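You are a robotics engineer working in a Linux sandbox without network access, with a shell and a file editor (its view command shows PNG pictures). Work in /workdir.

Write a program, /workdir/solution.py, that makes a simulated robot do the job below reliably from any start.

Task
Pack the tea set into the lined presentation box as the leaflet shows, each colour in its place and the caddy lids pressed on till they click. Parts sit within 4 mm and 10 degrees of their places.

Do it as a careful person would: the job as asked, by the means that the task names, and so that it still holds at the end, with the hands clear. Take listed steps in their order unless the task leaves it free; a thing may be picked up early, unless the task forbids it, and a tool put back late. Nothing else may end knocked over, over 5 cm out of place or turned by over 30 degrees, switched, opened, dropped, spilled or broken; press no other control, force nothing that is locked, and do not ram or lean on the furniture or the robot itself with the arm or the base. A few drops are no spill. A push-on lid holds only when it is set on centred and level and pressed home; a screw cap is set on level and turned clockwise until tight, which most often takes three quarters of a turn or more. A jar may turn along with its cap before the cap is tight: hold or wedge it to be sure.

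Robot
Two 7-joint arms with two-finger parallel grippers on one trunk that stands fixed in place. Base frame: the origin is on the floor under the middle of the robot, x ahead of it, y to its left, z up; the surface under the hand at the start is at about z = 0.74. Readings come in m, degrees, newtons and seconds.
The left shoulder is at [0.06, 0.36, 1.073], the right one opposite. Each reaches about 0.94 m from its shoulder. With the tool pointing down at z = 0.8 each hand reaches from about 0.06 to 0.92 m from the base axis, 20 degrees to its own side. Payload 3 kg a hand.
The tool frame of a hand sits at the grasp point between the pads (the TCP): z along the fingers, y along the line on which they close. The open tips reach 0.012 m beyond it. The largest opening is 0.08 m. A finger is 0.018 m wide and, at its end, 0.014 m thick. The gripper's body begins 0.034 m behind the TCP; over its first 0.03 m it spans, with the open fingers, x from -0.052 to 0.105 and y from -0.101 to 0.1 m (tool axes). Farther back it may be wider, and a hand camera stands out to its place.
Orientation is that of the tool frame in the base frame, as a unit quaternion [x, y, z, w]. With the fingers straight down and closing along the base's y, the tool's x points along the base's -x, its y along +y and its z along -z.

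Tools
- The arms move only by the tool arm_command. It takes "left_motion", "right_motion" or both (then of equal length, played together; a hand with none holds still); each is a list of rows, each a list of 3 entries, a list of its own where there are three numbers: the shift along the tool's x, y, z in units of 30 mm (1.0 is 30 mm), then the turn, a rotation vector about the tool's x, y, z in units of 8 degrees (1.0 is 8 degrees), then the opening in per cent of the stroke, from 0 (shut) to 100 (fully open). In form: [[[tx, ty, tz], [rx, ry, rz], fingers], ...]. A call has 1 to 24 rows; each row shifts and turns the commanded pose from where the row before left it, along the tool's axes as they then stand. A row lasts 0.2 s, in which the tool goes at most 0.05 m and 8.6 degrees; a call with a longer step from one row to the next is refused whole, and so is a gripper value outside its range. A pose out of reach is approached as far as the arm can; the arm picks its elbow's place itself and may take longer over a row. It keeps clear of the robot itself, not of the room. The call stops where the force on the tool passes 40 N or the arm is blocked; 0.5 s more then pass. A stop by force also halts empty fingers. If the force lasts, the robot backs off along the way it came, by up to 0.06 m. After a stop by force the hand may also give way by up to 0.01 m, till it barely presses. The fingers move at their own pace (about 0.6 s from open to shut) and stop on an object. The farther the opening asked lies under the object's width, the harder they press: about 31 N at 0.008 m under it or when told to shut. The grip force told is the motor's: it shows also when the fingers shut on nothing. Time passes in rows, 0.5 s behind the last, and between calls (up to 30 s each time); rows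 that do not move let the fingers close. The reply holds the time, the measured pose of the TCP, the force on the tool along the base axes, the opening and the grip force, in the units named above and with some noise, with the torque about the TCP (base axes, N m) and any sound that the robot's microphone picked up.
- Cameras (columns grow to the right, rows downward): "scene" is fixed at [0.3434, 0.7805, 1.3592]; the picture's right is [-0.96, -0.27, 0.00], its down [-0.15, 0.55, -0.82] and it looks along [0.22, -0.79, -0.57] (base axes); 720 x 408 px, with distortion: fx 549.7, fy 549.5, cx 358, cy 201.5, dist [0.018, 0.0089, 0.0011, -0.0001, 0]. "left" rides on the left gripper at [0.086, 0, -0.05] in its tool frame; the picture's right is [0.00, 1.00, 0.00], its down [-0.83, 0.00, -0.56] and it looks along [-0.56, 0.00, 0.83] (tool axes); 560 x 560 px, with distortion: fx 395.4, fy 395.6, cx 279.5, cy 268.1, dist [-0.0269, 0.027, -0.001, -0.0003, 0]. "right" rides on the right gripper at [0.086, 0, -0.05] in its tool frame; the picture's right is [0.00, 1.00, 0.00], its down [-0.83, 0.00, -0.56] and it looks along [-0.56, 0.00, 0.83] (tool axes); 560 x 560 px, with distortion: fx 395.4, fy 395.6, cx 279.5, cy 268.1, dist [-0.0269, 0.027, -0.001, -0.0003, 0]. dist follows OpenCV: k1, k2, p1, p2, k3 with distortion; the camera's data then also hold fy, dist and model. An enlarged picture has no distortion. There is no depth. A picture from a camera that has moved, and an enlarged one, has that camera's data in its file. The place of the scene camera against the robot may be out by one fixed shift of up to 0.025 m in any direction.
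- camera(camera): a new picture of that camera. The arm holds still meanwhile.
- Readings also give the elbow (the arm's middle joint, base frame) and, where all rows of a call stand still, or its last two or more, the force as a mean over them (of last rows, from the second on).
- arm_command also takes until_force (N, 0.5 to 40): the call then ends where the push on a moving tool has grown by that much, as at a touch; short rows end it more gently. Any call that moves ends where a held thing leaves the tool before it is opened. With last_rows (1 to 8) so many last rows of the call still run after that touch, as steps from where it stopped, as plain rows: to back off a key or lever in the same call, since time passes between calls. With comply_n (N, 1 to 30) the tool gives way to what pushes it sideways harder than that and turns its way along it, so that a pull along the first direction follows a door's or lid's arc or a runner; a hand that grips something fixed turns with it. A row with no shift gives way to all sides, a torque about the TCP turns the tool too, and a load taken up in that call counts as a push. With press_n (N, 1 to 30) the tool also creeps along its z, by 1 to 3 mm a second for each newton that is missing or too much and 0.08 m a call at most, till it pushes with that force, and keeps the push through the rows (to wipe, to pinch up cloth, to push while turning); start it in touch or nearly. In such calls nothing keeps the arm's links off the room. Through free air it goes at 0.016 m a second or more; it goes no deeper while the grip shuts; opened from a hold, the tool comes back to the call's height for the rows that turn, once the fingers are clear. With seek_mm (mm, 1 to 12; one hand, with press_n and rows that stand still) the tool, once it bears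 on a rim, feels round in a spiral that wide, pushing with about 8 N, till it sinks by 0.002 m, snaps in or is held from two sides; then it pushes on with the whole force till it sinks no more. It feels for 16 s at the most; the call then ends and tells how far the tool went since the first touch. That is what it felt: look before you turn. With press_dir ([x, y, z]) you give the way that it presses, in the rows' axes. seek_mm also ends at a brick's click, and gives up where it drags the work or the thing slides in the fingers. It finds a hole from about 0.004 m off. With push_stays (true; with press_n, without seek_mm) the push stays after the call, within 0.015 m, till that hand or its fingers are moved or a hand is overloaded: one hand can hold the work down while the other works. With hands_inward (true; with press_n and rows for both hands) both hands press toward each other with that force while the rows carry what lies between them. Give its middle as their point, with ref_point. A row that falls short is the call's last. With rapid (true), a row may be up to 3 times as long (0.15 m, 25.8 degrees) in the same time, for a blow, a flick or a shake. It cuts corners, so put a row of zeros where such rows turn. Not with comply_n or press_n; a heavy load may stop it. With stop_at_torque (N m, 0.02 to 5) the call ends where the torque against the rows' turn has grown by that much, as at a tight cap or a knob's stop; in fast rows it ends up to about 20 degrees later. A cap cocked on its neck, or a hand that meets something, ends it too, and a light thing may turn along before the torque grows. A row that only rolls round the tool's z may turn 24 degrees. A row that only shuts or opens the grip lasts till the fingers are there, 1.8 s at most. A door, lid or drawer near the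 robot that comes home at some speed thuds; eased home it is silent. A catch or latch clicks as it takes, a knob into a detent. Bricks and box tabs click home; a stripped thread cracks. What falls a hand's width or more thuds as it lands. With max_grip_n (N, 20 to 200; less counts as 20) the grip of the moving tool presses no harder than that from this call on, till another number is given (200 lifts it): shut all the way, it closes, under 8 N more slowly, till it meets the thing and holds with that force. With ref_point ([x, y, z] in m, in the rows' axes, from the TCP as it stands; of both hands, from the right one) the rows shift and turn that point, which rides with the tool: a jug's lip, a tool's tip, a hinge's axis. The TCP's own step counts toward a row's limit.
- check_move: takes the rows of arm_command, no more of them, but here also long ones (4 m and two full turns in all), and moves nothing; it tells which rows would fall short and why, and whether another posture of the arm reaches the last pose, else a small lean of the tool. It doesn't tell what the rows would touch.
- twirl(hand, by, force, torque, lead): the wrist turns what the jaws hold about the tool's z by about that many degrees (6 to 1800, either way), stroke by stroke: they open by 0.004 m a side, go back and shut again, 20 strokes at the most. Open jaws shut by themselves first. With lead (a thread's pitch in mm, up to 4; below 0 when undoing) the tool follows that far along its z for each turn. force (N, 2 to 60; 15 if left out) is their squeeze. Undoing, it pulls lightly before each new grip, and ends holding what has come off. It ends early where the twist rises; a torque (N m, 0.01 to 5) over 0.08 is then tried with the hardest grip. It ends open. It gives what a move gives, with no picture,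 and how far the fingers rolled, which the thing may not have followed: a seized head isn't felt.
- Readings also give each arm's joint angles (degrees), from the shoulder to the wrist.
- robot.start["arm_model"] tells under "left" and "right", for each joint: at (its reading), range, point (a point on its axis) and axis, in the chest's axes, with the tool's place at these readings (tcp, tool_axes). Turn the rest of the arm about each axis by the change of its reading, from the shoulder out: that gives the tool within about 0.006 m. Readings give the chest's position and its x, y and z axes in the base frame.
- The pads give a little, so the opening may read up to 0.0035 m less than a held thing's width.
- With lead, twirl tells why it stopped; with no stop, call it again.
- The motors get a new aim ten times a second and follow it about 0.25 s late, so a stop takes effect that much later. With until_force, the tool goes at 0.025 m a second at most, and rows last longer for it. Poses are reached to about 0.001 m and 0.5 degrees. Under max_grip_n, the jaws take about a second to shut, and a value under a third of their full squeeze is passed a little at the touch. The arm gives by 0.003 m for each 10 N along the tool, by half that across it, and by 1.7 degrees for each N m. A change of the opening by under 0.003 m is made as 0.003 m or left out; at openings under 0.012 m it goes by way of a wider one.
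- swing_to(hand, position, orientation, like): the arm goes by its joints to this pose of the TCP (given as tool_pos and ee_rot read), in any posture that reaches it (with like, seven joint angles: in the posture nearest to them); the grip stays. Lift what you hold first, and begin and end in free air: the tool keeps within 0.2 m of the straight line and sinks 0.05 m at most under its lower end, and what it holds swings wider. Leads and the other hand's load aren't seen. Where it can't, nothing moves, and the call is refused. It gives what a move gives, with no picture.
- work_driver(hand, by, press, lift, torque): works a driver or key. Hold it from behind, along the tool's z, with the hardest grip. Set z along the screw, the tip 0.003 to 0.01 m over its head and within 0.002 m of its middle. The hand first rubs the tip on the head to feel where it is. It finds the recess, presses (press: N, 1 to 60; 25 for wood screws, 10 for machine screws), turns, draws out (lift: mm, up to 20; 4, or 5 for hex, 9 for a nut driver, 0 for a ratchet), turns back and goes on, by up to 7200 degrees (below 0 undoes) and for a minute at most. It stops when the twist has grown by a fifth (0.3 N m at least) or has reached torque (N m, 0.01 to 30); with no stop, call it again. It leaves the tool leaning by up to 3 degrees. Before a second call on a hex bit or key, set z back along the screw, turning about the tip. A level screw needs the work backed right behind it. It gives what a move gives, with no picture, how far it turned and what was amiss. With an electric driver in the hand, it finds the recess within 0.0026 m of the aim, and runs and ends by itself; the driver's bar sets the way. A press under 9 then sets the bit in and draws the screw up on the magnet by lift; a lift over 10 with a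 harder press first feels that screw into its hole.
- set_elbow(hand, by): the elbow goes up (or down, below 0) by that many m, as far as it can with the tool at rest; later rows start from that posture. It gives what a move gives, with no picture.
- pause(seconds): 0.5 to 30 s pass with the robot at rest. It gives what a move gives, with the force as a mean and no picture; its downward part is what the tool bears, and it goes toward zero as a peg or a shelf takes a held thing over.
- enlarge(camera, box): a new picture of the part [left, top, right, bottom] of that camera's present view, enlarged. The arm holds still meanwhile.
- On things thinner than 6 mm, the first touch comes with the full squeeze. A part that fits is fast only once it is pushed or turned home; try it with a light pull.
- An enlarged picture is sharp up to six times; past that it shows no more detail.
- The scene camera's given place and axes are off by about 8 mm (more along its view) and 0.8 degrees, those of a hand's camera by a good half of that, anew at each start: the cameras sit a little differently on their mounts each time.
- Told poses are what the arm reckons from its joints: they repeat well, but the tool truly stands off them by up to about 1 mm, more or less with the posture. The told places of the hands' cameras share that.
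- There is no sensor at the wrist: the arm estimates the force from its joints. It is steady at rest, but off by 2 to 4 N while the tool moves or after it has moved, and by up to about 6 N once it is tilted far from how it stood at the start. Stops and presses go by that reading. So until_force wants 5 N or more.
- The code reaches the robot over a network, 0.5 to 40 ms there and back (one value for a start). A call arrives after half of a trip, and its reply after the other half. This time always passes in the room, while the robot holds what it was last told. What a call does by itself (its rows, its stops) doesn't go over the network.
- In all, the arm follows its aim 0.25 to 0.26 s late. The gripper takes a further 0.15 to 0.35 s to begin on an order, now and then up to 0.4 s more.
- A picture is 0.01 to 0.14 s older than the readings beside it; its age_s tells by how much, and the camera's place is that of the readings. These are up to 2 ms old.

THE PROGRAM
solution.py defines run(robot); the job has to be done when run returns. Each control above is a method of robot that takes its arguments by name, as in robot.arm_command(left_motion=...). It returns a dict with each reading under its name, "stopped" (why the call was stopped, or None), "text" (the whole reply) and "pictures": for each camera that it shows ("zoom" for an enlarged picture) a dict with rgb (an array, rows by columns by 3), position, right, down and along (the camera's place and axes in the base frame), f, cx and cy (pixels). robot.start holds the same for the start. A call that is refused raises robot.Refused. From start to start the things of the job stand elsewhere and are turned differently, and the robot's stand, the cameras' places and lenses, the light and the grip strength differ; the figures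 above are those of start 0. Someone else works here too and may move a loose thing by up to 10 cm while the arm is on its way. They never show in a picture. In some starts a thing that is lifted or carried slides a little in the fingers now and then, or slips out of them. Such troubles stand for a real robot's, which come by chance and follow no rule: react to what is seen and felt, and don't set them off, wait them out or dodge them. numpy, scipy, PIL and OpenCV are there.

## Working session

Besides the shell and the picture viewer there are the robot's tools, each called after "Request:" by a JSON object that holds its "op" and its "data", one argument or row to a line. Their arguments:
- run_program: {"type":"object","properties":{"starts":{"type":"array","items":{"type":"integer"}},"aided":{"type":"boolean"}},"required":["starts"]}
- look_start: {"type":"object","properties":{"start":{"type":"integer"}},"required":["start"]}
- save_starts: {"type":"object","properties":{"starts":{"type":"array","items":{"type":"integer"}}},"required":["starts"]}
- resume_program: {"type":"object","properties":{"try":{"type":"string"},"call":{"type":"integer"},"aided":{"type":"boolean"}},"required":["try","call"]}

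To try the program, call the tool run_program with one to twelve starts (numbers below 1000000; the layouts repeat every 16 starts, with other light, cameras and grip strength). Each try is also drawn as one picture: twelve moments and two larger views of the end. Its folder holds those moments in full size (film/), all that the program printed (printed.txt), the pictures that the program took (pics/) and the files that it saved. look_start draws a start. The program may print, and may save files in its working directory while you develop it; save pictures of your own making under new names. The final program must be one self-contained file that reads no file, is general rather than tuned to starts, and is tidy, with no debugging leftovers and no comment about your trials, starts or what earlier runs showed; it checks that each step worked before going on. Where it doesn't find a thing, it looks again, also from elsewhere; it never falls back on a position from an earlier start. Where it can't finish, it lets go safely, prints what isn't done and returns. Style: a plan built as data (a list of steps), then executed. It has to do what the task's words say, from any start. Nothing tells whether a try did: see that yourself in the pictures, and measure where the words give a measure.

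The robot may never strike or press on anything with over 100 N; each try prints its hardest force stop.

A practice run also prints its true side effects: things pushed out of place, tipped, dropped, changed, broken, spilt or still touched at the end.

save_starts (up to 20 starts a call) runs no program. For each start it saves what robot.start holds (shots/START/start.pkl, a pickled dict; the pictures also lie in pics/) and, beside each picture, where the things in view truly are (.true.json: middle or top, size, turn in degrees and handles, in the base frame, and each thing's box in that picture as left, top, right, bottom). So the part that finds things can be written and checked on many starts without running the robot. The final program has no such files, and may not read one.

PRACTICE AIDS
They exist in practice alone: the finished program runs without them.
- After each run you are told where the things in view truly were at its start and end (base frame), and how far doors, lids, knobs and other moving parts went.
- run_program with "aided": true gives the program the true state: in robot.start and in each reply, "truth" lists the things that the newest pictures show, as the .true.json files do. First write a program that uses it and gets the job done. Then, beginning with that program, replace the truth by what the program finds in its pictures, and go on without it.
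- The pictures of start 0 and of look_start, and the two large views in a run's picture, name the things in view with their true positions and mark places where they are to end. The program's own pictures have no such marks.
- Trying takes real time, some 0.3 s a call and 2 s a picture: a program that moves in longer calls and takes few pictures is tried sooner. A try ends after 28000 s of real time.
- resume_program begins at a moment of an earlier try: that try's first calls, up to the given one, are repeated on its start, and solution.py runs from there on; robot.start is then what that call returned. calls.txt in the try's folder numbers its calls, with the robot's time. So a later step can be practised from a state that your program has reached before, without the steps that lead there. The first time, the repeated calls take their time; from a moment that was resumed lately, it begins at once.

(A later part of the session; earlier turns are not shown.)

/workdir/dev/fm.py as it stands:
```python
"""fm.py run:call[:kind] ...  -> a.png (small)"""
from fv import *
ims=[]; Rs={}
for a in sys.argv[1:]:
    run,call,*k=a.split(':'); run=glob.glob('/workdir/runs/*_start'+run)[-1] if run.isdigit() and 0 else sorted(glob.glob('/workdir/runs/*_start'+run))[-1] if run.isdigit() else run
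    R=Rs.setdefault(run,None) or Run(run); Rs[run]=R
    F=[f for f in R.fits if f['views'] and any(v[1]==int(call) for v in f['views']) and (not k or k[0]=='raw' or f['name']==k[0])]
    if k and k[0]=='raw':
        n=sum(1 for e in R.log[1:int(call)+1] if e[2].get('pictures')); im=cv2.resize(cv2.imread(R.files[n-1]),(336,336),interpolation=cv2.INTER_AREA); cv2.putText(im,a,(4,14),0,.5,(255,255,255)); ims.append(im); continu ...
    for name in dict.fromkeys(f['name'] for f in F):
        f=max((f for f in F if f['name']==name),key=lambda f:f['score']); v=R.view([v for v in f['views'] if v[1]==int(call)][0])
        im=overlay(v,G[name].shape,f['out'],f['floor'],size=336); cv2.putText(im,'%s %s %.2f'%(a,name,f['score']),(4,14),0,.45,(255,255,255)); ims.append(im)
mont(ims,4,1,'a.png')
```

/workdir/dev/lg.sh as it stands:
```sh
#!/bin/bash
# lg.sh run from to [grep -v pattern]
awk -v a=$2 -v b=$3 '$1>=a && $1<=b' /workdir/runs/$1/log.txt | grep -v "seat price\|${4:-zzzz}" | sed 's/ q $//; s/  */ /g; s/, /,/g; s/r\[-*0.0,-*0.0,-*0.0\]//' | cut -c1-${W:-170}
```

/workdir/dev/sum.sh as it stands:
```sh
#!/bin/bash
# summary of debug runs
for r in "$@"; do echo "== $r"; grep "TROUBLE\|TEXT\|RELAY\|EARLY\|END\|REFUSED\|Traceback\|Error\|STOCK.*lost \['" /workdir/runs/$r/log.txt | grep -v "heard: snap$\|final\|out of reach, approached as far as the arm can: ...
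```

Request:
{"op": "run_program", "data": {
  "starts": [29,44,36,32,33,34,37,38,47,46,45,51]
}}

```text
start 29: the program ran to its end; ended at 613 s after 321 calls; force stops 0; side effects: none; picture: runs/018_start29/film.png
truly, at the start (base frame, m): lined presentation box middle [0.63, 0.0, 0.759], turned -90.0 degrees; tasting cup middle [0.531, 0.317, 0.754], turned -15.0 degrees; tasting cup middle [0.44, 0.133, 0.754], turned -175.0 degrees; tasting cup middle [0.66, 0.293, 0.754], turned -127.0 degrees; tasting cup middle [0.381, 0.228, 0.754], turned 55.0 degrees; tasting cup middle [0.698, 0.212, 0.754], turned 99.0 degrees; tasting cup middle [0.537, 0.219, 0.754], turned 116.0 degrees; little teapot middle [0.79, 0.311, 0.765], turned -21.0 degrees; little teapot lid middle [0.801, 0.046, 0.754], turned 112.0 degrees; sharing pitcher middle [0.783, 0.2, 0.764], turned -1.0 degrees; tea strainer middle [0.797, -0.065, 0.75], turned 87.0 degrees; sample caddy middle [0.384, -0.065, 0.765], turned -12.0 degrees; sample caddy middle [0.468, -0.126, 0.765], turned 175.0 degrees; cup coaster middle [0.614, -0.203, 0.772], turned -84.0 degrees; cup coaster middle [0.617, -0.227, 0.772], turned -84.0 degrees; cup coaster middle [0.62, -0.252, 0.772], turned -84.0 degrees
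truly, at the end (base frame, m): lined presentation box middle [0.63, 0.0, 0.759], turned -90.0 degrees; tasting cup middle [0.619, 0.129, 0.764], turned -55.0 degrees; tasting cup middle [0.619, 0.065, 0.764], turned 175.0 degrees; tasting cup middle [0.617, -0.001, 0.764], turned -117.0 degrees; tasting cup middle [0.556, 0.129, 0.764], turned -165.0 degrees; tasting cup middle [0.556, 0.064, 0.764], turned 40.0 degrees; tasting cup middle [0.556, 0.0, 0.764], turned 86.0 degrees; little teapot middle [0.695, 0.035, 0.775], turned -91.0 degrees; little teapot lid middle [0.695, 0.029, 0.804], turned -88.0 degrees; sharing pitcher middle [0.697, -0.061, 0.774], turned 179.0 degrees; tea strainer middle [0.696, -0.06, 0.796], turned 87.0 degrees; sample caddy middle [0.695, 0.132, 0.775], turned 98.0 degrees; sample caddy middle [0.695, -0.131, 0.775], turned 115.0 degrees; cup coaster middle [0.623, -0.137, 0.777], turned -90.0 degrees; cup coaster middle [0.622, -0.111, 0.777], turned -90.0 degrees; cup coaster middle [0.623, -0.087, 0.777], turned 90.0 degrees
The tea set is packed.

start 44: the program ran to its end; ended at 639 s after 340 calls; force stops 0; side effects: none; picture: runs/018_start44/film.png
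truly, at the start (base frame, m): lined presentation box middle [0.63, 0.0, 0.759], turned -90.0 degrees; tasting cup middle [0.502, 0.267, 0.754], turned -40.0 degrees; tasting cup middle [0.459, 0.074, 0.754], turned -174.0 degrees; tasting cup middle [0.944, 0.287, 0.754], turned 158.0 degrees; tasting cup middle [0.589, 0.321, 0.754], turned 36.0 degrees; tasting cup middle [0.584, 0.231, 0.754], turned -118.0 degrees; tasting cup middle [0.672, 0.234, 0.754], turned 77.0 degrees; little teapot middle [0.794, 0.202, 0.765], turned -93.0 degrees; little teapot lid middle [0.812, 0.119, 0.754], turned -175.0 degrees; sharing pitcher middle [0.785, -0.147, 0.764], turned 99.0 degrees; tea strainer middle [0.796, -0.004, 0.75], turned 80.0 degrees; sample caddy middle [0.42, -0.01, 0.765], turned 52.0 degrees; sample caddy middle [0.411, -0.317, 0.765], turned -62.0 degrees; cup coaster middle [0.656, -0.267, 0.772], turned -104.0 degrees; cup coaster middle [0.65, -0.292, 0.772], turned -104.0 degrees; cup coaster middle [0.644, -0.316, 0.772], turned -104.0 degrees
truly, at the end (base frame, m): lined presentation box middle [0.63, 0.001, 0.759], turned -90.0 degrees; tasting cup middle [0.619, 0.128, 0.764], turned -129.0 degrees; tasting cup middle [0.619, 0.064, 0.764], turned -135.0 degrees; tasting cup middle [0.619, 0.0, 0.764], turned -108.0 degrees; tasting cup middle [0.557, 0.129, 0.764], turned -3.0 degrees; tasting cup middle [0.555, 0.064, 0.764], turned -178.0 degrees; tasting cup middle [0.556, 0.0, 0.764], turned 57.0 degrees; little teapot middle [0.695, 0.035, 0.775], turned -90.0 degrees; little teapot lid middle [0.695, 0.027, 0.804], turned -91.0 degrees; sharing pitcher middle [0.693, -0.063, 0.774], turned -180.0 degrees; tea strainer middle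 [0.693, -0.063, 0.796], turned 81.0 degrees; sample caddy middle [0.695, 0.132, 0.775], turned 72.0 degrees; sample caddy middle [0.695, -0.13, 0.775], turned -11.0 degrees; cup coaster middle [0.622, -0.136, 0.777], turned -90.0 degrees; cup coaster middle [0.622, -0.111, 0.777], turned -90.0 degrees; cup coaster middle [0.622, -0.086, 0.777], turned -90.0 degrees
the pitcher could not be gripped
The tea set is packed.

start 36: the program ran to its end; ended at 707 s after 366 calls; force stops 0; side effects: none; picture: runs/018_start36/film.png
truly, at the start (base frame, m): lined presentation box middle [0.68, 0.05, 0.759], turned -90.0 degrees; tasting cup middle [0.646, 0.359, 0.754], turned 33.0 degrees; tasting cup middle [0.433, 0.246, 0.754], turned -170.0 degrees; tasting cup middle [0.732, 0.35, 0.754], turned -136.0 degrees; tasting cup middle [0.522, 0.268, 0.754], turned 161.0 degrees; tasting cup middle [0.838, 0.199, 0.754], turned 70.0 degrees; tasting cup middle [0.457, 0.081, 0.754], turned -158.0 degrees; little teapot middle [0.834, 0.305, 0.765], turned -75.0 degrees; little teapot lid middle [0.939, 0.351, 0.754], turned -95.0 degrees; sharing pitcher middle [0.845, 0.097, 0.764], turned 7.0 degrees; tea strainer middle [0.84, -0.009, 0.75], turned 99.0 degrees; sample caddy middle [0.7, -0.244, 0.765], turned -176.0 degrees; sample caddy middle [0.81, -0.315, 0.765], turned 179.0 degrees; cup coaster middle [0.78, -0.171, 0.772], turned -87.0 degrees; cup coaster middle [0.782, -0.196, 0.772], turned -87.0 degrees; cup coaster middle [0.783, -0.221, 0.772], turned -87.0 degrees
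truly, at the end (base frame, m): lined presentation box middle [0.68, 0.051, 0.759], turned -90.0 degrees; tasting cup middle [0.668, 0.179, 0.764], turned 113.0 degrees; tasting cup middle [0.669, 0.115, 0.764], turned 100.0 degrees; tasting cup middle [0.668, 0.05, 0.764], turned -146.0 degrees; tasting cup middle [0.606, 0.18, 0.764], turned 121.0 degrees; tasting cup middle [0.606, 0.115, 0.764], turned 59.0 degrees; tasting cup middle [0.605, 0.052, 0.764], turned -147.0 degrees; little teapot middle [0.745, 0.085, 0.775], turned -91.0 degrees; little teapot lid middle [0.745, 0.078, 0.805], turned -91.0 degrees; sharing pitcher middle [0.744, -0.012, 0.774], turned -179.0 degrees; tea strainer middle [0.745, -0.011, 0.796], turned -1.0 degrees; sample caddy middle [0.745, 0.181, 0.775], turned -116.0 degrees; sample caddy middle [0.745, -0.08, 0.775], turned -161.0 degrees; cup coaster middle [0.672, -0.086, 0.777], turned -90.0 degrees; cup coaster middle [0.672, -0.059, 0.777], turned -90.0 degrees; cup coaster middle [0.672, -0.036, 0.777], turned -90.0 degrees
The tea set is packed.

start 32: the program ran to its end; ended at 755 s after 376 calls; force stops 0; side effects: none; picture: runs/018_start32/film.png
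truly, at the start (base frame, m): lined presentation box middle [0.685, 0.054, 0.759], turned -89.0 degrees; tasting cup middle [0.455, 0.055, 0.754], turned -105.0 degrees; tasting cup middle [0.586, 0.305, 0.754], turned 178.0 degrees; tasting cup middle [0.669, 0.343, 0.754], turned 99.0 degrees; tasting cup middle [0.427, 0.256, 0.754], turned 124.0 degrees; tasting cup middle [0.764, 0.277, 0.754], turned 84.0 degrees; tasting cup middle [0.528, -0.057, 0.754], turned 177.0 degrees; little teapot middle [0.863, 0.345, 0.765], turned -167.0 degrees; little teapot lid middle [0.846, 0.233, 0.754], turned 108.0 degrees; sharing pitcher middle [0.844, 0.126, 0.764], turned -174.0 degrees; tea strainer middle [0.85, 0.01, 0.75], turned 90.0 degrees; sample caddy middle [0.477, -0.299, 0.765], turned -88.0 degrees; sample caddy middle [0.553, -0.298, 0.765], turned 145.0 degrees; cup coaster middle [0.75, -0.174, 0.772], turned -80.0 degrees; cup coaster middle [0.755, -0.199, 0.772], turned -80.0 degrees; cup coaster middle [0.759, -0.223, 0.772], turned -80.0 degrees
truly, at the end (base frame, m): lined presentation box middle [0.686, 0.054, 0.759], turned -89.0 degrees; tasting cup middle [0.673, 0.183, 0.764], turned -15.0 degrees; tasting cup middle [0.674, 0.119, 0.764], turned 168.0 degrees; tasting cup middle [0.676, 0.054, 0.764], turned 89.0 degrees; tasting cup middle [0.612, 0.181, 0.764], turned -115.0 degrees; tasting cup middle [0.612, 0.117, 0.764], turned 4.0 degrees; tasting cup middle [0.613, 0.053, 0.764], turned 166.0 degrees; little teapot middle [0.751, 0.089, 0.775], turned -88.0 degrees; little teapot lid middle [0.751, 0.082, 0.804], turned -91.0 degrees; sharing pitcher middle [0.751, -0.006, 0.774], turned -180.0 degrees; tea strainer middle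 [0.751, -0.006, 0.796], turned 75.0 degrees; sample caddy middle [0.749, 0.185, 0.775], turned -7.0 degrees; sample caddy middle [0.752, -0.075, 0.775], turned 85.0 degrees; cup coaster middle [0.68, -0.083, 0.777], turned -89.0 degrees; cup coaster middle [0.68, -0.058, 0.777], turned -89.0 degrees; cup coaster middle [0.68, -0.033, 0.777], turned -89.0 degrees
The tea set is packed.

start 33: the program ran to its end; ended at 666 s after 340 calls; force stops 0; side effects: none; picture: runs/018_start33/film.png
truly, at the start (base frame, m): lined presentation box middle [0.691, 0.045, 0.759], turned -90.0 degrees; tasting cup middle [0.522, 0.086, 0.754], turned 163.0 degrees; tasting cup middle [0.499, 0.341, 0.754], turned -54.0 degrees; tasting cup middle [0.704, 0.351, 0.754], turned 114.0 degrees; tasting cup middle [0.462, 0.185, 0.754], turned -92.0 degrees; tasting cup middle [0.786, 0.268, 0.754], turned -27.0 degrees; tasting cup middle [0.489, -0.053, 0.754], turned -126.0 degrees; little teapot middle [0.9, 0.34, 0.765], turned 135.0 degrees; little teapot lid middle [0.573, 0.297, 0.754], turned -94.0 degrees; sharing pitcher middle [0.847, 0.149, 0.764], turned 173.0 degrees; tea strainer middle [0.905, -0.248, 0.75], turned 47.0 degrees; sample caddy middle [0.618, -0.22, 0.765], turned -74.0 degrees; sample caddy middle [0.474, -0.277, 0.765], turned -169.0 degrees; cup coaster middle [0.769, -0.222, 0.772], turned -102.0 degrees; cup coaster middle [0.763, -0.246, 0.772], turned -102.0 degrees; cup coaster middle [0.758, -0.271, 0.772], turned -102.0 degrees
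truly, at the end (base frame, m): lined presentation box middle [0.691, 0.045, 0.759], turned -90.0 degrees; tasting cup middle [0.68, 0.172, 0.764], turned 73.0 degrees; tasting cup middle [0.68, 0.11, 0.764], turned -94.0 degrees; tasting cup middle [0.68, 0.045, 0.764], turned 124.0 degrees; tasting cup middle [0.619, 0.172, 0.764], turned -132.0 degrees; tasting cup middle [0.618, 0.11, 0.764], turned -37.0 degrees; tasting cup middle [0.618, 0.046, 0.764], turned -135.0 degrees; little teapot middle [0.756, 0.078, 0.775], turned -90.0 degrees; little teapot lid middle [0.755, 0.072, 0.804], turned -88.0 degrees; sharing pitcher middle [0.755, -0.018, 0.774], turned 178.0 degrees; tea strainer middle [0.756, -0.017, 0.796], turned 57.0 degrees; sample caddy middle [0.756, 0.175, 0.775], turned -94.0 degrees; sample caddy middle [0.755, -0.086, 0.775], turned 131.0 degrees; cup coaster middle [0.683, -0.093, 0.777], turned -91.0 degrees; cup coaster middle [0.683, -0.067, 0.777], turned 90.0 degrees; cup coaster middle [0.683, -0.045, 0.777], turned -90.0 degrees
the teapot did not go in
The tea set is packed.

start 34: the program ran to its end; ended at 759 s after 389 calls; force stops 0; side effects: none; picture: runs/018_start34/film.png
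truly, at the start (base frame, m): lined presentation box middle [0.68, 0.05, 0.759], turned -90.0 degrees; tasting cup middle [0.689, 0.34, 0.754], turned 94.0 degrees; tasting cup middle [0.505, 0.306, 0.754], turned -113.0 degrees; tasting cup middle [0.775, 0.286, 0.754], turned -105.0 degrees; tasting cup middle [0.518, 0.079, 0.754], turned -142.0 degrees; tasting cup middle [0.415, 0.092, 0.754], turned 156.0 degrees; tasting cup middle [0.695, 0.264, 0.754], turned 92.0 degrees; little teapot middle [0.906, 0.369, 0.765], turned -5.0 degrees; little teapot lid middle [0.631, 0.278, 0.754], turned -13.0 degrees; sharing pitcher middle [0.843, 0.133, 0.764], turned -179.0 degrees; tea strainer middle [0.839, -0.002, 0.75], turned 94.0 degrees; sample caddy middle [0.655, -0.185, 0.765], turned -140.0 degrees; sample caddy middle [0.635, -0.278, 0.765], turned 103.0 degrees; cup coaster middle [0.748, -0.201, 0.772], turned -83.0 degrees; cup coaster middle [0.751, -0.226, 0.772], turned -83.0 degrees; cup coaster middle [0.754, -0.251, 0.772], turned -83.0 degrees
truly, at the end (base frame, m): lined presentation box middle [0.68, 0.051, 0.759], turned -90.0 degrees; tasting cup middle [0.668, 0.178, 0.764], turned 4.0 degrees; tasting cup middle [0.668, 0.114, 0.764], turned -74.0 degrees; tasting cup middle [0.669, 0.05, 0.764], turned -90.0 degrees; tasting cup middle [0.607, 0.178, 0.764], turned 178.0 degrees; tasting cup middle [0.606, 0.115, 0.764], turned -144.0 degrees; tasting cup middle [0.606, 0.051, 0.764], turned 133.0 degrees; little teapot middle [0.744, 0.085, 0.775], turned -90.0 degrees; little teapot lid middle [0.744, 0.079, 0.804], turned -100.0 degrees; sharing pitcher middle [0.746, -0.011, 0.774], turned -179.0 degrees; tea strainer middle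 [0.747, -0.011, 0.796], turned 94.0 degrees; sample caddy middle [0.745, 0.181, 0.775], turned -50.0 degrees; sample caddy middle [0.744, -0.08, 0.775], turned 43.0 degrees; cup coaster middle [0.673, -0.086, 0.777], turned -90.0 degrees; cup coaster middle [0.672, -0.061, 0.777], turned -90.0 degrees; cup coaster middle [0.672, -0.036, 0.777], turned 90.0 degrees
the strainer does not sit right
the pot lid does not sit right
The tea set is packed.

start 37: the program ran to its end; ended at 605 s after 311 calls; force stops 0; side effects: none; picture: runs/018_start37/film.png
truly, at the start (base frame, m): lined presentation box middle [0.63, 0.0, 0.759], turned -90.0 degrees; tasting cup middle [0.413, 0.175, 0.754], turned 46.0 degrees; tasting cup middle [0.631, 0.303, 0.754], turned -153.0 degrees; tasting cup middle [0.704, 0.211, 0.754], turned 93.0 degrees; tasting cup middle [0.536, 0.266, 0.754], turned -164.0 degrees; tasting cup middle [0.864, 0.299, 0.754], turned 134.0 degrees; tasting cup middle [0.402, 0.26, 0.754], turned -12.0 degrees; little teapot middle [0.73, 0.307, 0.765], turned -61.0 degrees; little teapot lid middle [0.785, 0.093, 0.754], turned -92.0 degrees; sharing pitcher middle [0.799, 0.034, 0.764], turned 179.0 degrees; tea strainer middle [0.794, -0.141, 0.75], turned 77.0 degrees; sample caddy middle [0.406, -0.151, 0.765], turned 160.0 degrees; sample caddy middle [0.437, -0.074, 0.765], turned -118.0 degrees; cup coaster middle [0.708, -0.234, 0.772], turned -95.0 degrees; cup coaster middle [0.706, -0.259, 0.772], turned -95.0 degrees; cup coaster middle [0.704, -0.284, 0.772], turned -95.0 degrees
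truly, at the end (base frame, m): lined presentation box middle [0.63, 0.0, 0.759], turned -90.0 degrees; tasting cup middle [0.618, 0.127, 0.764], turned -49.0 degrees; tasting cup middle [0.618, 0.064, 0.764], turned -163.0 degrees; tasting cup middle [0.619, -0.001, 0.764], turned 112.0 degrees; tasting cup middle [0.557, 0.129, 0.764], turned 155.0 degrees; tasting cup middle [0.555, 0.065, 0.764], turned 54.0 degrees; tasting cup middle [0.555, -0.001, 0.764], turned 58.0 degrees; little teapot middle [0.694, 0.035, 0.775], turned -90.0 degrees; little teapot lid middle [0.694, 0.028, 0.804], turned -88.0 degrees; sharing pitcher middle [0.694, -0.062, 0.774], turned -180.0 degrees; tea strainer middle [0.694, -0.062, 0.796], turned 56.0 degrees; sample caddy middle [0.695, 0.132, 0.775], turned -150.0 degrees; sample caddy middle [0.695, -0.131, 0.775], turned -178.0 degrees; cup coaster middle [0.621, -0.137, 0.777], turned -90.0 degrees; cup coaster middle [0.622, -0.112, 0.777], turned -90.0 degrees; cup coaster middle [0.622, -0.089, 0.777], turned -90.0 degrees
The tea set is packed.

start 38: the program ran to its end; ended at 655 s after 338 calls; force stops 0; side effects: none; picture: runs/018_start38/film.png
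truly, at the start (base frame, m): lined presentation box middle [0.517, -0.06, 0.759], turned 170.0 degrees; tasting cup middle [0.673, 0.186, 0.754], turned 179.0 degrees; tasting cup middle [0.598, 0.149, 0.754], turned -173.0 degrees; tasting cup middle [0.509, 0.169, 0.754], turned 5.0 degrees; tasting cup middle [0.593, 0.222, 0.754], turned 165.0 degrees; tasting cup middle [0.78, -0.038, 0.754], turned -92.0 degrees; tasting cup middle [0.383, 0.176, 0.754], turned 37.0 degrees; little teapot middle [0.847, 0.235, 0.765], turned 55.0 degrees; little teapot lid middle [0.818, 0.042, 0.754], turned 76.0 degrees; sharing pitcher middle [0.77, 0.134, 0.764], turned -12.0 degrees; tea strainer middle [0.85, -0.09, 0.75], turned 90.0 degrees; sample caddy middle [0.545, -0.308, 0.765], turned 124.0 degrees; sample caddy middle [0.931, -0.357, 0.765], turned 51.0 degrees; cup coaster middle [0.815, -0.262, 0.772], turned -112.0 degrees; cup coaster middle [0.805, -0.285, 0.772], turned -112.0 degrees; cup coaster middle [0.796, -0.309, 0.772], turned -112.0 degrees
truly, at the end (base frame, m): lined presentation box middle [0.518, -0.061, 0.759], turned 169.0 degrees; tasting cup middle [0.646, -0.073, 0.764], turned 88.0 degrees; tasting cup middle [0.582, -0.061, 0.764], turned 177.0 degrees; tasting cup middle [0.521, -0.049, 0.764], turned -15.0 degrees; tasting cup middle [0.658, -0.011, 0.764], turned 132.0 degrees; tasting cup middle [0.594, 0.001, 0.764], turned -41.0 degrees; tasting cup middle [0.532, 0.012, 0.764], turned -18.0 degrees; little teapot middle [0.54, -0.13, 0.775], turned 169.0 degrees; little teapot lid middle [0.535, -0.129, 0.804], turned 170.0 degrees; sharing pitcher middle [0.443, -0.114, 0.774], turned 80.0 degrees; tea strainer middle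 [0.443, -0.114, 0.796], turned -100.0 degrees; sample caddy middle [0.634, -0.147, 0.775], turned 145.0 degrees; sample caddy middle [0.377, -0.1, 0.775], turned -99.0 degrees; cup coaster middle [0.384, -0.028, 0.777], turned -11.0 degrees; cup coaster middle [0.409, -0.033, 0.777], turned 169.0 degrees; cup coaster middle [0.434, -0.038, 0.777], turned 169.0 degrees
the green cup could not be gripped
The tea set is packed.

start 47: the program ran to its end; ended at 667 s after 339 calls; force stops 0; side effects: none; picture: runs/018_start47/film.png
truly, at the start (base frame, m): lined presentation box middle [0.63, -0.05, 0.759], turned -90.0 degrees; tasting cup middle [0.52, 0.256, 0.754], turned -37.0 degrees; tasting cup middle [0.445, 0.001, 0.754], turned 127.0 degrees; tasting cup middle [0.707, 0.245, 0.754], turned 90.0 degrees; tasting cup middle [0.426, 0.1, 0.754], turned 50.0 degrees; tasting cup middle [0.702, 0.173, 0.754], turned 95.0 degrees; tasting cup middle [0.619, 0.173, 0.754], turned 112.0 degrees; little teapot middle [0.787, 0.204, 0.765], turned -99.0 degrees; little teapot lid middle [0.886, 0.231, 0.754], turned 45.0 degrees; sharing pitcher middle [0.787, 0.053, 0.764], turned -168.0 degrees; tea strainer middle [0.858, -0.325, 0.75], turned 93.0 degrees; sample caddy middle [0.453, -0.324, 0.765], turned -19.0 degrees; sample caddy middle [0.471, -0.254, 0.765], turned 82.0 degrees; cup coaster middle [0.714, -0.271, 0.772], turned -98.0 degrees; cup coaster middle [0.711, -0.296, 0.772], turned -98.0 degrees; cup coaster middle [0.707, -0.32, 0.772], turned -98.0 degrees
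truly, at the end (base frame, m): lined presentation box middle [0.63, -0.05, 0.759], turned -90.0 degrees; tasting cup middle [0.618, 0.079, 0.764], turned -48.0 degrees; tasting cup middle [0.619, 0.015, 0.764], turned 117.0 degrees; tasting cup middle [0.619, -0.05, 0.764], turned 100.0 degrees; tasting cup middle [0.557, 0.078, 0.764], turned 10.0 degrees; tasting cup middle [0.556, 0.015, 0.764], turned 75.0 degrees; tasting cup middle [0.557, -0.049, 0.764], turned 73.0 degrees; little teapot middle [0.695, -0.015, 0.775], turned -90.0 degrees; little teapot lid middle [0.694, -0.022, 0.804], turned -90.0 degrees; sharing pitcher middle [0.696, -0.111, 0.774], turned -178.0 degrees; tea strainer middle [0.697, -0.111, 0.796], turned 103.0 degrees; sample caddy middle [0.694, 0.081, 0.775], turned -99.0 degrees; sample caddy middle [0.695, -0.181, 0.775], turned 71.0 degrees; cup coaster middle [0.622, -0.187, 0.777], turned -90.0 degrees; cup coaster middle [0.622, -0.161, 0.777], turned -90.0 degrees; cup coaster middle [0.622, -0.136, 0.777], turned -90.0 degrees
the scoop could not be gripped
the scoop could not be gripped
The tea set is packed.

start 46: the program ran to its end; ended at 672 s after 334 calls; force stops 0; side effects: none; picture: runs/018_start46/film.png
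truly, at the start (base frame, m): lined presentation box middle [0.629, -0.042, 0.759], turned -88.0 degrees; tasting cup middle [0.9, 0.225, 0.754], turned -108.0 degrees; tasting cup middle [0.455, 0.079, 0.754], turned 102.0 degrees; tasting cup middle [0.382, 0.257, 0.754], turned 27.0 degrees; tasting cup middle [0.571, 0.178, 0.754], turned -89.0 degrees; tasting cup middle [0.655, 0.178, 0.754], turned 142.0 degrees; tasting cup middle [0.374, 0.127, 0.754], turned -45.0 degrees; little teapot middle [0.76, 0.236, 0.765], turned -28.0 degrees; little teapot lid middle [0.644, 0.253, 0.754], turned -17.0 degrees; sharing pitcher middle [0.797, 0.009, 0.764], turned 179.0 degrees; tea strainer middle [0.79, -0.107, 0.75], turned 90.0 degrees; sample caddy middle [0.574, -0.333, 0.765], turned 112.0 degrees; sample caddy middle [0.496, -0.321, 0.765], turned -62.0 degrees; cup coaster middle [0.735, -0.304, 0.772], turned -92.0 degrees; cup coaster middle [0.734, -0.329, 0.772], turned -92.0 degrees; cup coaster middle [0.734, -0.354, 0.772], turned -92.0 degrees
truly, at the end (base frame, m): lined presentation box middle [0.629, -0.042, 0.759], turned -88.0 degrees; tasting cup middle [0.612, 0.084, 0.764], turned 142.0 degrees; tasting cup middle [0.616, 0.021, 0.764], turned 133.0 degrees; tasting cup middle [0.616, -0.042, 0.764], turned 17.0 degrees; tasting cup middle [0.552, 0.083, 0.764], turned -79.0 degrees; tasting cup middle [0.553, 0.018, 0.764], turned 171.0 degrees; tasting cup middle [0.554, -0.044, 0.764], turned 25.0 degrees; little teapot middle [0.692, -0.006, 0.775], turned -88.0 degrees; little teapot lid middle [0.693, -0.013, 0.804], turned -86.0 degrees; sharing pitcher middle [0.696, -0.102, 0.774], turned -179.0 degrees; tea strainer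 middle [0.697, -0.101, 0.796], turned 101.0 degrees; sample caddy middle [0.689, 0.091, 0.775], turned 172.0 degrees; sample caddy middle [0.697, -0.172, 0.775], turned -62.0 degrees; cup coaster middle [0.625, -0.18, 0.777], turned -88.0 degrees; cup coaster middle [0.623, -0.155, 0.777], turned -88.0 degrees; cup coaster middle [0.623, -0.13, 0.777], turned 92.0 degrees
The tea set is packed.

start 45: the program ran to its end; ended at 618 s after 320 calls; force stops 0; side effects: none; picture: runs/018_start45/film.png
truly, at the start (base frame, m): lined presentation box middle [0.63, 0.0, 0.759], turned -90.0 degrees; tasting cup middle [0.531, 0.317, 0.754], turned -15.0 degrees; tasting cup middle [0.44, 0.133, 0.754], turned -175.0 degrees; tasting cup middle [0.66, 0.293, 0.754], turned -127.0 degrees; tasting cup middle [0.381, 0.228, 0.754], turned 55.0 degrees; tasting cup middle [0.698, 0.212, 0.754], turned 99.0 degrees; tasting cup middle [0.538, 0.219, 0.754], turned 116.0 degrees; little teapot middle [0.79, 0.31, 0.765], turned -21.0 degrees; little teapot lid middle [0.801, 0.046, 0.754], turned 112.0 degrees; sharing pitcher middle [0.783, 0.199, 0.764], turned -1.0 degrees; tea strainer middle [0.797, -0.065, 0.75], turned 87.0 degrees; sample caddy middle [0.384, -0.065, 0.765], turned -12.0 degrees; sample caddy middle [0.468, -0.127, 0.765], turned 175.0 degrees; cup coaster middle [0.614, -0.203, 0.772], turned -84.0 degrees; cup coaster middle [0.617, -0.228, 0.772], turned -84.0 degrees; cup coaster middle [0.62, -0.253, 0.772], turned -84.0 degrees
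truly, at the end (base frame, m): lined presentation box middle [0.63, 0.0, 0.759], turned -90.0 degrees; tasting cup middle [0.618, 0.128, 0.764], turned -55.0 degrees; tasting cup middle [0.619, 0.064, 0.764], turned 176.0 degrees; tasting cup middle [0.619, 0.001, 0.764], turned -118.0 degrees; tasting cup middle [0.556, 0.128, 0.764], turned -165.0 degrees; tasting cup middle [0.556, 0.065, 0.764], turned 60.0 degrees; tasting cup middle [0.555, 0.001, 0.764], turned 26.0 degrees; little teapot middle [0.695, 0.035, 0.775], turned -90.0 degrees; little teapot lid middle [0.696, 0.028, 0.804], turned -89.0 degrees; sharing pitcher middle [0.696, -0.062, 0.774], turned 180.0 degrees; tea strainer middle [0.697, -0.062, 0.796], turned 86.0 degrees; sample caddy middle [0.695, 0.132, 0.775], turned 98.0 degrees; sample caddy middle [0.694, -0.13, 0.775], turned 114.0 degrees; cup coaster middle [0.622, -0.136, 0.777], turned -90.0 degrees; cup coaster middle [0.622, -0.109, 0.777], turned -90.0 degrees; cup coaster middle [0.622, -0.087, 0.777], turned 90.0 degrees
The tea set is packed.

start 51: the program ran to its end; ended at 776 s after 398 calls; force stops 0; side effects: none; picture: runs/018_start51/film.png
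truly, at the start (base frame, m): lined presentation box middle [0.669, -0.047, 0.759], turned -87.0 degrees; tasting cup middle [0.424, 0.235, 0.754], turned 58.0 degrees; tasting cup middle [0.457, -0.072, 0.754], turned 173.0 degrees; tasting cup middle [0.574, 0.202, 0.754], turned -26.0 degrees; tasting cup middle [0.655, 0.27, 0.754], turned -70.0 degrees; tasting cup middle [0.748, 0.218, 0.754], turned 89.0 degrees; tasting cup middle [0.674, 0.188, 0.754], turned -155.0 degrees; little teapot middle [0.937, 0.239, 0.765], turned -105.0 degrees; little teapot lid middle [0.791, 0.284, 0.754], turned 109.0 degrees; sharing pitcher middle [0.846, -0.185, 0.764], turned 89.0 degrees; tea strainer middle [0.846, -0.087, 0.75], turned 88.0 degrees; sample caddy middle [0.612, -0.327, 0.765], turned -88.0 degrees; sample caddy middle [0.427, -0.235, 0.765], turned 52.0 degrees; cup coaster middle [0.779, -0.283, 0.772], turned -82.0 degrees; cup coaster middle [0.783, -0.307, 0.772], turned -82.0 degrees; cup coaster middle [0.786, -0.332, 0.772], turned -82.0 degrees
truly, at the end (base frame, m): lined presentation box middle [0.669, -0.047, 0.759], turned -87.0 degrees; tasting cup middle [0.649, 0.08, 0.764], turned -21.0 degrees; tasting cup middle [0.652, 0.015, 0.764], turned 152.0 degrees; tasting cup middle [0.656, -0.048, 0.764], turned 44.0 degrees; tasting cup middle [0.588, 0.076, 0.764], turned -110.0 degrees; tasting cup middle [0.591, 0.014, 0.764], turned 19.0 degrees; tasting cup middle [0.594, -0.051, 0.764], turned 116.0 degrees; little teapot middle [0.732, -0.008, 0.776], turned -87.0 degrees; little teapot lid middle [0.733, -0.017, 0.805], turned -90.0 degrees; sharing pitcher middle [0.737, -0.106, 0.774], turned -175.0 degrees; tea strainer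 middle [0.737, -0.105, 0.796], turned -15.0 degrees; sample caddy middle [0.726, 0.088, 0.775], turned -28.0 degrees; sample caddy middle [0.741, -0.174, 0.775], turned 43.0 degrees; cup coaster middle [0.669, -0.184, 0.777], turned -87.0 degrees; cup coaster middle [0.667, -0.159, 0.777], turned -87.0 degrees; cup coaster middle [0.666, -0.135, 0.777], turned -87.0 degrees
the strainer did not go in
The tea set is packed.
```

```bash
cd /workdir/dev && N=14 ./sum.sh 018_start{34,33,51,47,44,38,29,36,32,37,46,45}
```

```text
== 018_start34
  46   96.6 == CHOOSE teapot left RELAY price 14.3 [0.913, 0.368, 0.771] [-162.0, -27.0, 0.0] open 79.2  0.8s
 340  670.4 !! TROUBLE the strainer does not sit right
 368  722.3 !! TROUBLE the pot lid does not sit right
 389  758.8 END real 838 cpu 51
== 018_start33
  58  122.8 !! TROUBLE the teapot did not go in
 340  665.9 END real 769 cpu 51
== 018_start51
  44   89.7 == CHOOSE teapot left RELAY price 18.7 [0.924, 0.232, 0.772] [-174.0, -40.0, 5.0] open 80.0 rough 0.5s
 113  227.3 !! TROUBLE the strainer did not go in
 353  672.0 == CHOOSE scoop right RELAY price 29.4 [0.94, -0.373, 0.77] [168.0, -35.0, 0.0] open 0.0 rough 0.5s
 362  694.2 == CHOOSE scoop right RELAY price 12.2 [0.887, -0.335, 0.763] [78.0, 7.0, -8.0] open 28.0 rough 0.9s
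 398  776.0 END real 888 cpu 51
== 018_start47
 296  573.6 !! TROUBLE the scoop could not be gripped
 309  606.5 !! TROUBLE the scoop could not be gripped
 339  667.0 END real 796 cpu 65
== 018_start44
  37   75.3 !! TROUBLE the pitcher could not be gripped
 237  437.6 == CHOOSE pink cup left RELAY price 17.7 [0.91, 0.325, 0.765] [-140.0, -24.0, 6.0] open 80.0 rough 0.6s
 340  638.7 END real 706 cpu 46
== 018_start38
 172  336.8 !! TROUBLE the green cup could not be gripped
 338  654.6 END real 748 cpu 40
== 018_start29
 321  613.1 END real 692 cpu 43
== 018_start36
  31   42.7 == EARLY strainer right RELAY price 9.7 [0.84, -0.01, 0.764] [180.0, -27.0, 0.0] open 74.0  0.3s
  44   90.5 == CHOOSE pitcher left RELAY price 7.0 [0.845, 0.097, 0.781] [-16.0, 14.0, -0.0] open 68.0  0.5s
 100  198.6 == CHOOSE pot lid left RELAY price 18.7 [0.935, 0.339, 0.77] [-182.0, -36.0, -0.0] open 50.5 rough 0.5s
 128  255.2 == CHOOSE red caddy right RELAY price 4.5 [0.7, -0.244, 0.782] [0.0, -0.0, 0.0] open 64.0  0.2s
 366  707.4 END real 773 cpu 52
== 018_start32
 110  230.8 == CHOOSE red caddy right RELAY price 4.6 [0.477, -0.299, 0.782] [0.0, -0.0, 0.0] open 64.0  0.1s
 167  359.4    TEXT the left tool went since the first touch: [-0.0004, -0.001, -0.0001]
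 340  679.7 == CHOOSE scoop right RELAY price 11.9 [0.831, -0.163, 0.766] [-92.0, -27.0, 0.0] open 30.0  1.3s
 376  755.1 END real 849 cpu 53
== 018_start37
 311  605.1 END real 701 cpu 50
== 018_start46
 299  598.2 == CHOOSE scoop right RELAY price 15.7 [0.787, -0.231, 0.767] [100.0, 0.0, -16.0] open 28.0 rough 3.9s
 334  671.6 END real 794 cpu 75
== 018_start45
 320  618.4 END real 751 cpu 43
```

```bash
cd /workdir/dev && grep -n "POT_LID\|STRAINER\|CHOOSE pot\|CHOOSE strainer" /workdir/runs/018_start34/log.txt | cut -d: -f2- | sed 's/  */ /g; s/, /,/g' | cut -c1-150; W=130 ./lg.sh 018_start34 352 372 "fit "
```

```text
 75 158.5 == CHOOSE strainer left direct price 6.8 [0.839,-0.002,0.767] [-210.0,-21.0,-0.0] open 68.0 0.2s
 78 168.8 fit STRAINER pic [78] score 0.97 seen 1.00 d[-0.6,-0.6,0.0] r[0.0,0.0,0.0]
 85 181.2 fit STRAINER pic [85] score 0.91 seen 0.86 held d[1.0,1.2,-1.2] r[0.0,-0.5,-0.0]
 85 181.2 fit STRAINER pic [85] score 0.91 seen 0.86 held d[2.1,1.2,-3.9] r[-0.0,-0.6,0.0]
 85 181.2 fit STRAINER pic [85] score 0.58 seen 0.88 held d[1.1,1.2,-4.3] r[0.0,-0.0,-0.0]
 85 181.2 fit STRAINER pic [85] score 0.42 seen 0.90 held d[-0.9,1.2,-3.9] r[0.0,1.5,-0.0]
 85 181.2 fit STRAINER pic [85] score 0.32 seen 0.93 held d[-1.0,1.0,-0.9] r[-0.0,-0.8,0.0]
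 85 181.2 fit STRAINER pic [85] score 0.31 seen 0.96 held d[0.0,0.1,-1.0] r[0.0,1.7,-0.0]
 85 181.2 fit STRAINER pic [85] score 0.32 seen 0.99 held d[0.3,-0.2,-0.4] r[-0.0,0.4,-0.0]
 91 190.8 fit STRAINER pic [91] score 0.94 seen 1.00 d[0.9,-0.1,0.0] r[0.0,0.0,0.0]
 91 190.8 fit STRAINER pic [91] score 0.96 seen 1.00 d[1.2,-0.3,-1.8] r[0.0,0.0,0.0]
 91 190.8 == CHOOSE pot lid left direct price 0.9 [0.631,0.278,0.768] [-124.0,-0.0,0.0] open 26.5 0.0s
 93 194.5 fit POT_LID pic [93] score 0.96 seen 1.00 d[0.1,-1.5,0.0] r[0.0,0.0,1.8]
 99 205.9 fit POT_LID pic [99] score 0.84 seen 0.62 held d[-0.3,1.5,-0.3] r[0.0,-0.0,-0.1]
 99 205.9 fit POT_LID pic [99] score 0.83 seen 0.62 held d[-1.3,1.5,-2.0] r[-0.0,-0.0,-0.1]
 99 205.9 fit POT_LID pic [99] score 0.80 seen 0.63 held d[-2.9,1.4,-3.3] r[-0.0,-0.0,-0.3]
 99 205.9 fit POT_LID pic [99] score 0.41 seen 0.67 held d[-3.3,-0.4,-2.3] r[-0.0,-1.2,0.1]
 99 205.9 fit POT_LID pic [99] score 0.30 seen 0.95 held d[0.7,-0.3,-0.4] r[0.0,0.2,-0.4]
 99 205.9 fit POT_LID pic [99] score 0.37 seen 1.00 held d[1.9,-0.6,2.6] r[0.0,1.4,0.4]
 99 205.9 fit POT_LID pic [99] score 0.37 seen 0.99 held d[2.6,-0.1,0.8] r[0.0,1.5,-0.3]
 104 213.7 fit POT_LID pic [104] score 0.90 seen 1.00 d[0.2,1.0,0.0] r[0.0,0.0,1.9]
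 104 213.7 fit POT_LID pic [104] score 0.88 seen 1.00 d[0.3,1.5,-2.2] r[0.0,0.0,2.1]
 330 647.3 fit STRAINER pic [326,328,330] score 0.91 seen 3.00 d[3.8,0.2,0.0] r[0.0,0.0,0.0]
 330 647.3 fit STRAINER pic [326,328,330] score 0.92 seen 3.00 d[3.4,0.6,-1.9] r[0.0,0.0,0.0]
 340 670.4 fit STRAINER pic [335,338,340] score 0.84 seen 3.00 d[3.8,0.3,0.0] r[0.0,0.0,0.0]
 340 670.4 fit STRAINER pic [335,338,340] score 0.97 seen 3.00 d[3.3,0.5,-1.7] r[0.0,0.0,0.0]
 340 670.4 fit STRAINER pic [335,338,340] score 0.96 seen 3.00 d[0.0,0.0,0.0] r[0.0,0.0,0.0]
 340 670.4 fit POT_LID pic [326,328,330] score 0.77 seen 3.00 d[0.4,-0.1,0.0] r[0.0,0.0,5.6]
 340 670.4 fit POT_LID pic [326,328,330] score 0.79 seen 3.00 d[0.2,-0.5,-1.4] r[0.0,0.0,4.2]
 340 670.4 == CHOOSE strainer right direct price 0.4 [0.747,-0.011,0.804] [-40.0,-0.0,0.0] open 74.0 0.0s
 342 673.0 fit STRAINER pic [342] score 0.94 seen 1.00 d[-0.2,0.1,0.0] r[0.0,0.0,0.0]
 348 683.4 fit STRAINER pic [348] score 0.86 seen 0.75 held d[-0.6,-0.1,0.2] r[0.0,0.2,0.0]
 348 683.4 fit STRAINER pic [348] score 0.86 seen 0.75 held d[-0.7,-0.1,-2.7] r[0.0,0.2,-0.0]
 348 683.4 fit STRAINER pic [348] score 0.42 seen 0.80 held d[2.4,-0.2,1.9] r[0.0,2.3,0.0]
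 348 683.4 fit STRAINER pic [348] score 0.41 seen 0.81 held d[0.2,-0.5,0.6] r[-0.0,1.2,-0.0]
 348 683.4 fit STRAINER pic [348] score 0.43 seen 0.81 held d[-1.0,-0.4,-1.5] r[-0.0,0.6,-0.0]
 348 683.4 fit STRAINER pic [348] score 0.44 seen 0.82 held d[-3.1,-0.0,-2.8] r[-0.0,-0.5,0.0]
 348 683.4 fit STRAINER pic [348] score 0.31 seen 0.91 held d[0.7,0.6,0.5] r[0.0,-0.2,0.0]
 353 692.0 fit STRAINER pic [353] score 0.94 seen 1.00 d[0.8,0.5,0.0] r[0.0,0.0,0.0]
 353 692.0 fit STRAINER pic [353] score 0.94 seen 1.00 d[0.7,0.6,-2.7] r[0.0,0.0,0.0]
 360 706.0 fit STRAINER pic [356,358,360] score 0.91 seen 3.00 d[0.6,0.4,0.0] r[0.0,0.0,0.0]
 360 706.0 fit STRAINER pic [356,358,360] score 0.91 seen 3.00 d[0.4,0.6,-2.4] r[0.0,0.0,0.0]
 360 706.0 fit POT_LID pic [356,358,360] score 0.75 seen 3.00 d[-0.6,0.2,0.0] r[0.0,0.0,1.1]
 360 706.0 fit POT_LID pic [356,358,360] score 0.77 seen 3.00 d[-0.6,-0.2,-1.6] r[0.0,0.0,0.4]
 368 722.3 fit POT_LID pic [362,365,368] score 0.78 seen 3.00 d[-1.1,0.4,0.0] r[0.0,0.0,0.1]
 368 722.3 fit POT_LID pic [362,365,368] score 0.81 seen 3.00 d[-1.0,0.2,-2.0] r[0.0,0.0,-0.2]
 368 722.3 fit POT_LID pic [362,365,368] score 0.78 seen 3.00 d[0.0,-0.0,0.0] r[0.0,0.0,0.2]
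 368 722.3 == CHOOSE pot lid left direct price 0.4 [0.744,0.078,0.819] [-1.0,-0.0,0.0] open 26.5 0.0s
 370 724.6 fit POT_LID pic [370] score 0.78 seen 1.00 d[-0.5,-0.1,0.0] r[0.0,0.0,-0.5]
 376 734.0 fit POT_LID pic [376] score 0.75 seen 0.59 held d[-1.5,0.3,0.1] r[0.0,-0.5,-0.1]
 376 734.0 fit POT_LID pic [376] score 0.76 seen 0.59 held d[-1.3,0.2,-2.9] r[0.0,-1.0,-0.1]
 376 734.0 fit POT_LID pic [376] score 0.45 seen 0.66 held d[-2.8,-0.2,-1.8] r[0.0,-1.3,0.0]
 376 734.0 fit POT_LID pic [376] score 0.53 seen 0.66 held d[-4.5,-0.5,-2.1] r[0.0,-2.3,0.2]
 376 734.0 fit POT_LID pic [376] score 0.34 seen 0.68 held d[-4.2,0.6,-2.8] r[0.0,-2.0,-0.2]
 376 734.0 fit POT_LID pic [376] score 0.37 seen 0.99 held d[1.5,-0.6,2.5] r[-0.0,0.9,2.2]
 376 734.0 fit POT_LID pic [376] score 0.38 seen 0.99 held d[0.7,-0.1,1.3] r[-0.0,0.4,2.2]
 381 741.9 fit POT_LID pic [381] score 0.88 seen 1.00 d[-0.1,-0.3,0.0] r[0.0,0.0,-5.0]
 381 741.9 fit POT_LID pic [381] score 0.88 seen 1.00 d[-0.1,-1.3,-1.0] r[0.0,0.0,-6.0]
 387 750.4 fit STRAINER pic [383,385,387] score 0.92 seen 3.00 d[0.6,0.4,0.0] r[0.0,0.0,0.0]
 387 750.4 fit STRAINER pic [383,385,387] score 0.92 seen 3.00 d[0.4,0.7,-2.2] r[0.0,0.0,0.0]
 387 750.4 fit POT_LID pic [383,385,387] score 0.89 seen 3.00 d[0.7,-0.6,0.0] r[0.0,0.0,-1.5]
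 387 750.4 fit POT_LID pic [383,385,387] score 0.89 seen 3.00 d[0.8,-1.0,-1.6] r[0.0,0.0,-2.1]
 352 692.0 r move n8 z 134.5 err [-0.4,-0.6,0.8] 0.0deg w 69.5 F [-0.5,1.1,-0.6]
 354 695.8 r move n16 z 339.1 err [-0.1,-0.4,-0.9] 0.3deg w 69.5 F [0.7,1.3,-0.5] q [-14.0,-39.0,-4.0,153.0,-3.0,66.0,-16.0]
 355 699.1 l move n14 z 243.1 err [0.1,-0.2,-0.6] 0.3deg w 80.1 F [2.0,-0.3,1.0] q [5.0,42.0,29.0,72.0,-9.0,87.0,32.0]
 357 702.4 l move n13 z 244.1 err [0.1,-0.3,0.4] 0.4deg w 80.1 F [0.4,0.4,0.0] q [5.0,42.0,35.0,75.0,-34.0,86.0,-32.0]
 359 706.0 l move n15 z 243.5 err [-0.8,0.4,-0.1] 0.3deg w 80.1 F [1.7,-0.8,0.5] q [-11.0,28.0,47.0,109.0,-62.0,46.0,-93.0]
 360 706.0 STOCK 0s table 0.74 lost [] box [0.6797,0.0504,0.7401]
 361 709.9 l move n15 z 172.5 err [0.0,-1.0,-0.3] 0.6deg w 80.1 F [-0.7,-1.2,-0.1] q [15.0,64.0,29.0,43.0,-39.0,92.0,-39.0]
 363 711.0 TEXT left hand out of reach,approached as far as the arm can: row 1
 364 714.6 l move n15 z 168.6 err [-0.2,0.7,0.1] 0.6deg w 80.1 F [0.1,-0.7,0.9] q [3.0,35.0,26.0,102.0,-62.0,36.0,-95.0]
 367 722.3 l move n33 z 173.0 err [0.4,-0.3,0.4] 0.5deg w 80.1 F [0.5,0.1,0.3] q [14.0,43.0,12.0,79.0,-8.0,61.0,26.0]
 368 722.3 !! TROUBLE the pot lid does not sit right
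 368 722.3 == CHOOSE pot lid left direct price 0.4 [0.744,0.078,0.819] [-1.0,-0.0,0.0] open 26.5 0.0s
 369 724.6 l move n3 z 149.2 err [0.1,0.1,0.1] 0.6deg w 26.7 F [0.7,1.4,-0.2]
 370 724.6 final pot lid left direct price 0.0 [0.744,0.078,0.819] [-2.0,-0.0,0.0] open 26.5 0.1s
 371 727.3 l feel n10 z 105.1 err [-0.1,0.1,-0.0] 0.5deg w 26.7 F [1.0,0.1,1.3]
 372 729.8 l feel n10 z 79.2 err [0.3,0.2,0.1] 0.5deg w 26.7 F [0.1,1.1,0.6]
```

```bash
cd /workdir/dev && export OMP_NUM_THREADS=1 OPENBLAS_NUM_THREADS=1 && python3 fm.py 34:104:POT_LID 34:326:POT_LID 34:362:POT_LID 34:368:POT_LID 34:370:POT_LID 34:376:POT_LID 34:381:POT_LID 34:383:POT_LID 2>&1 | tail -3
```

```text
(no output)
```

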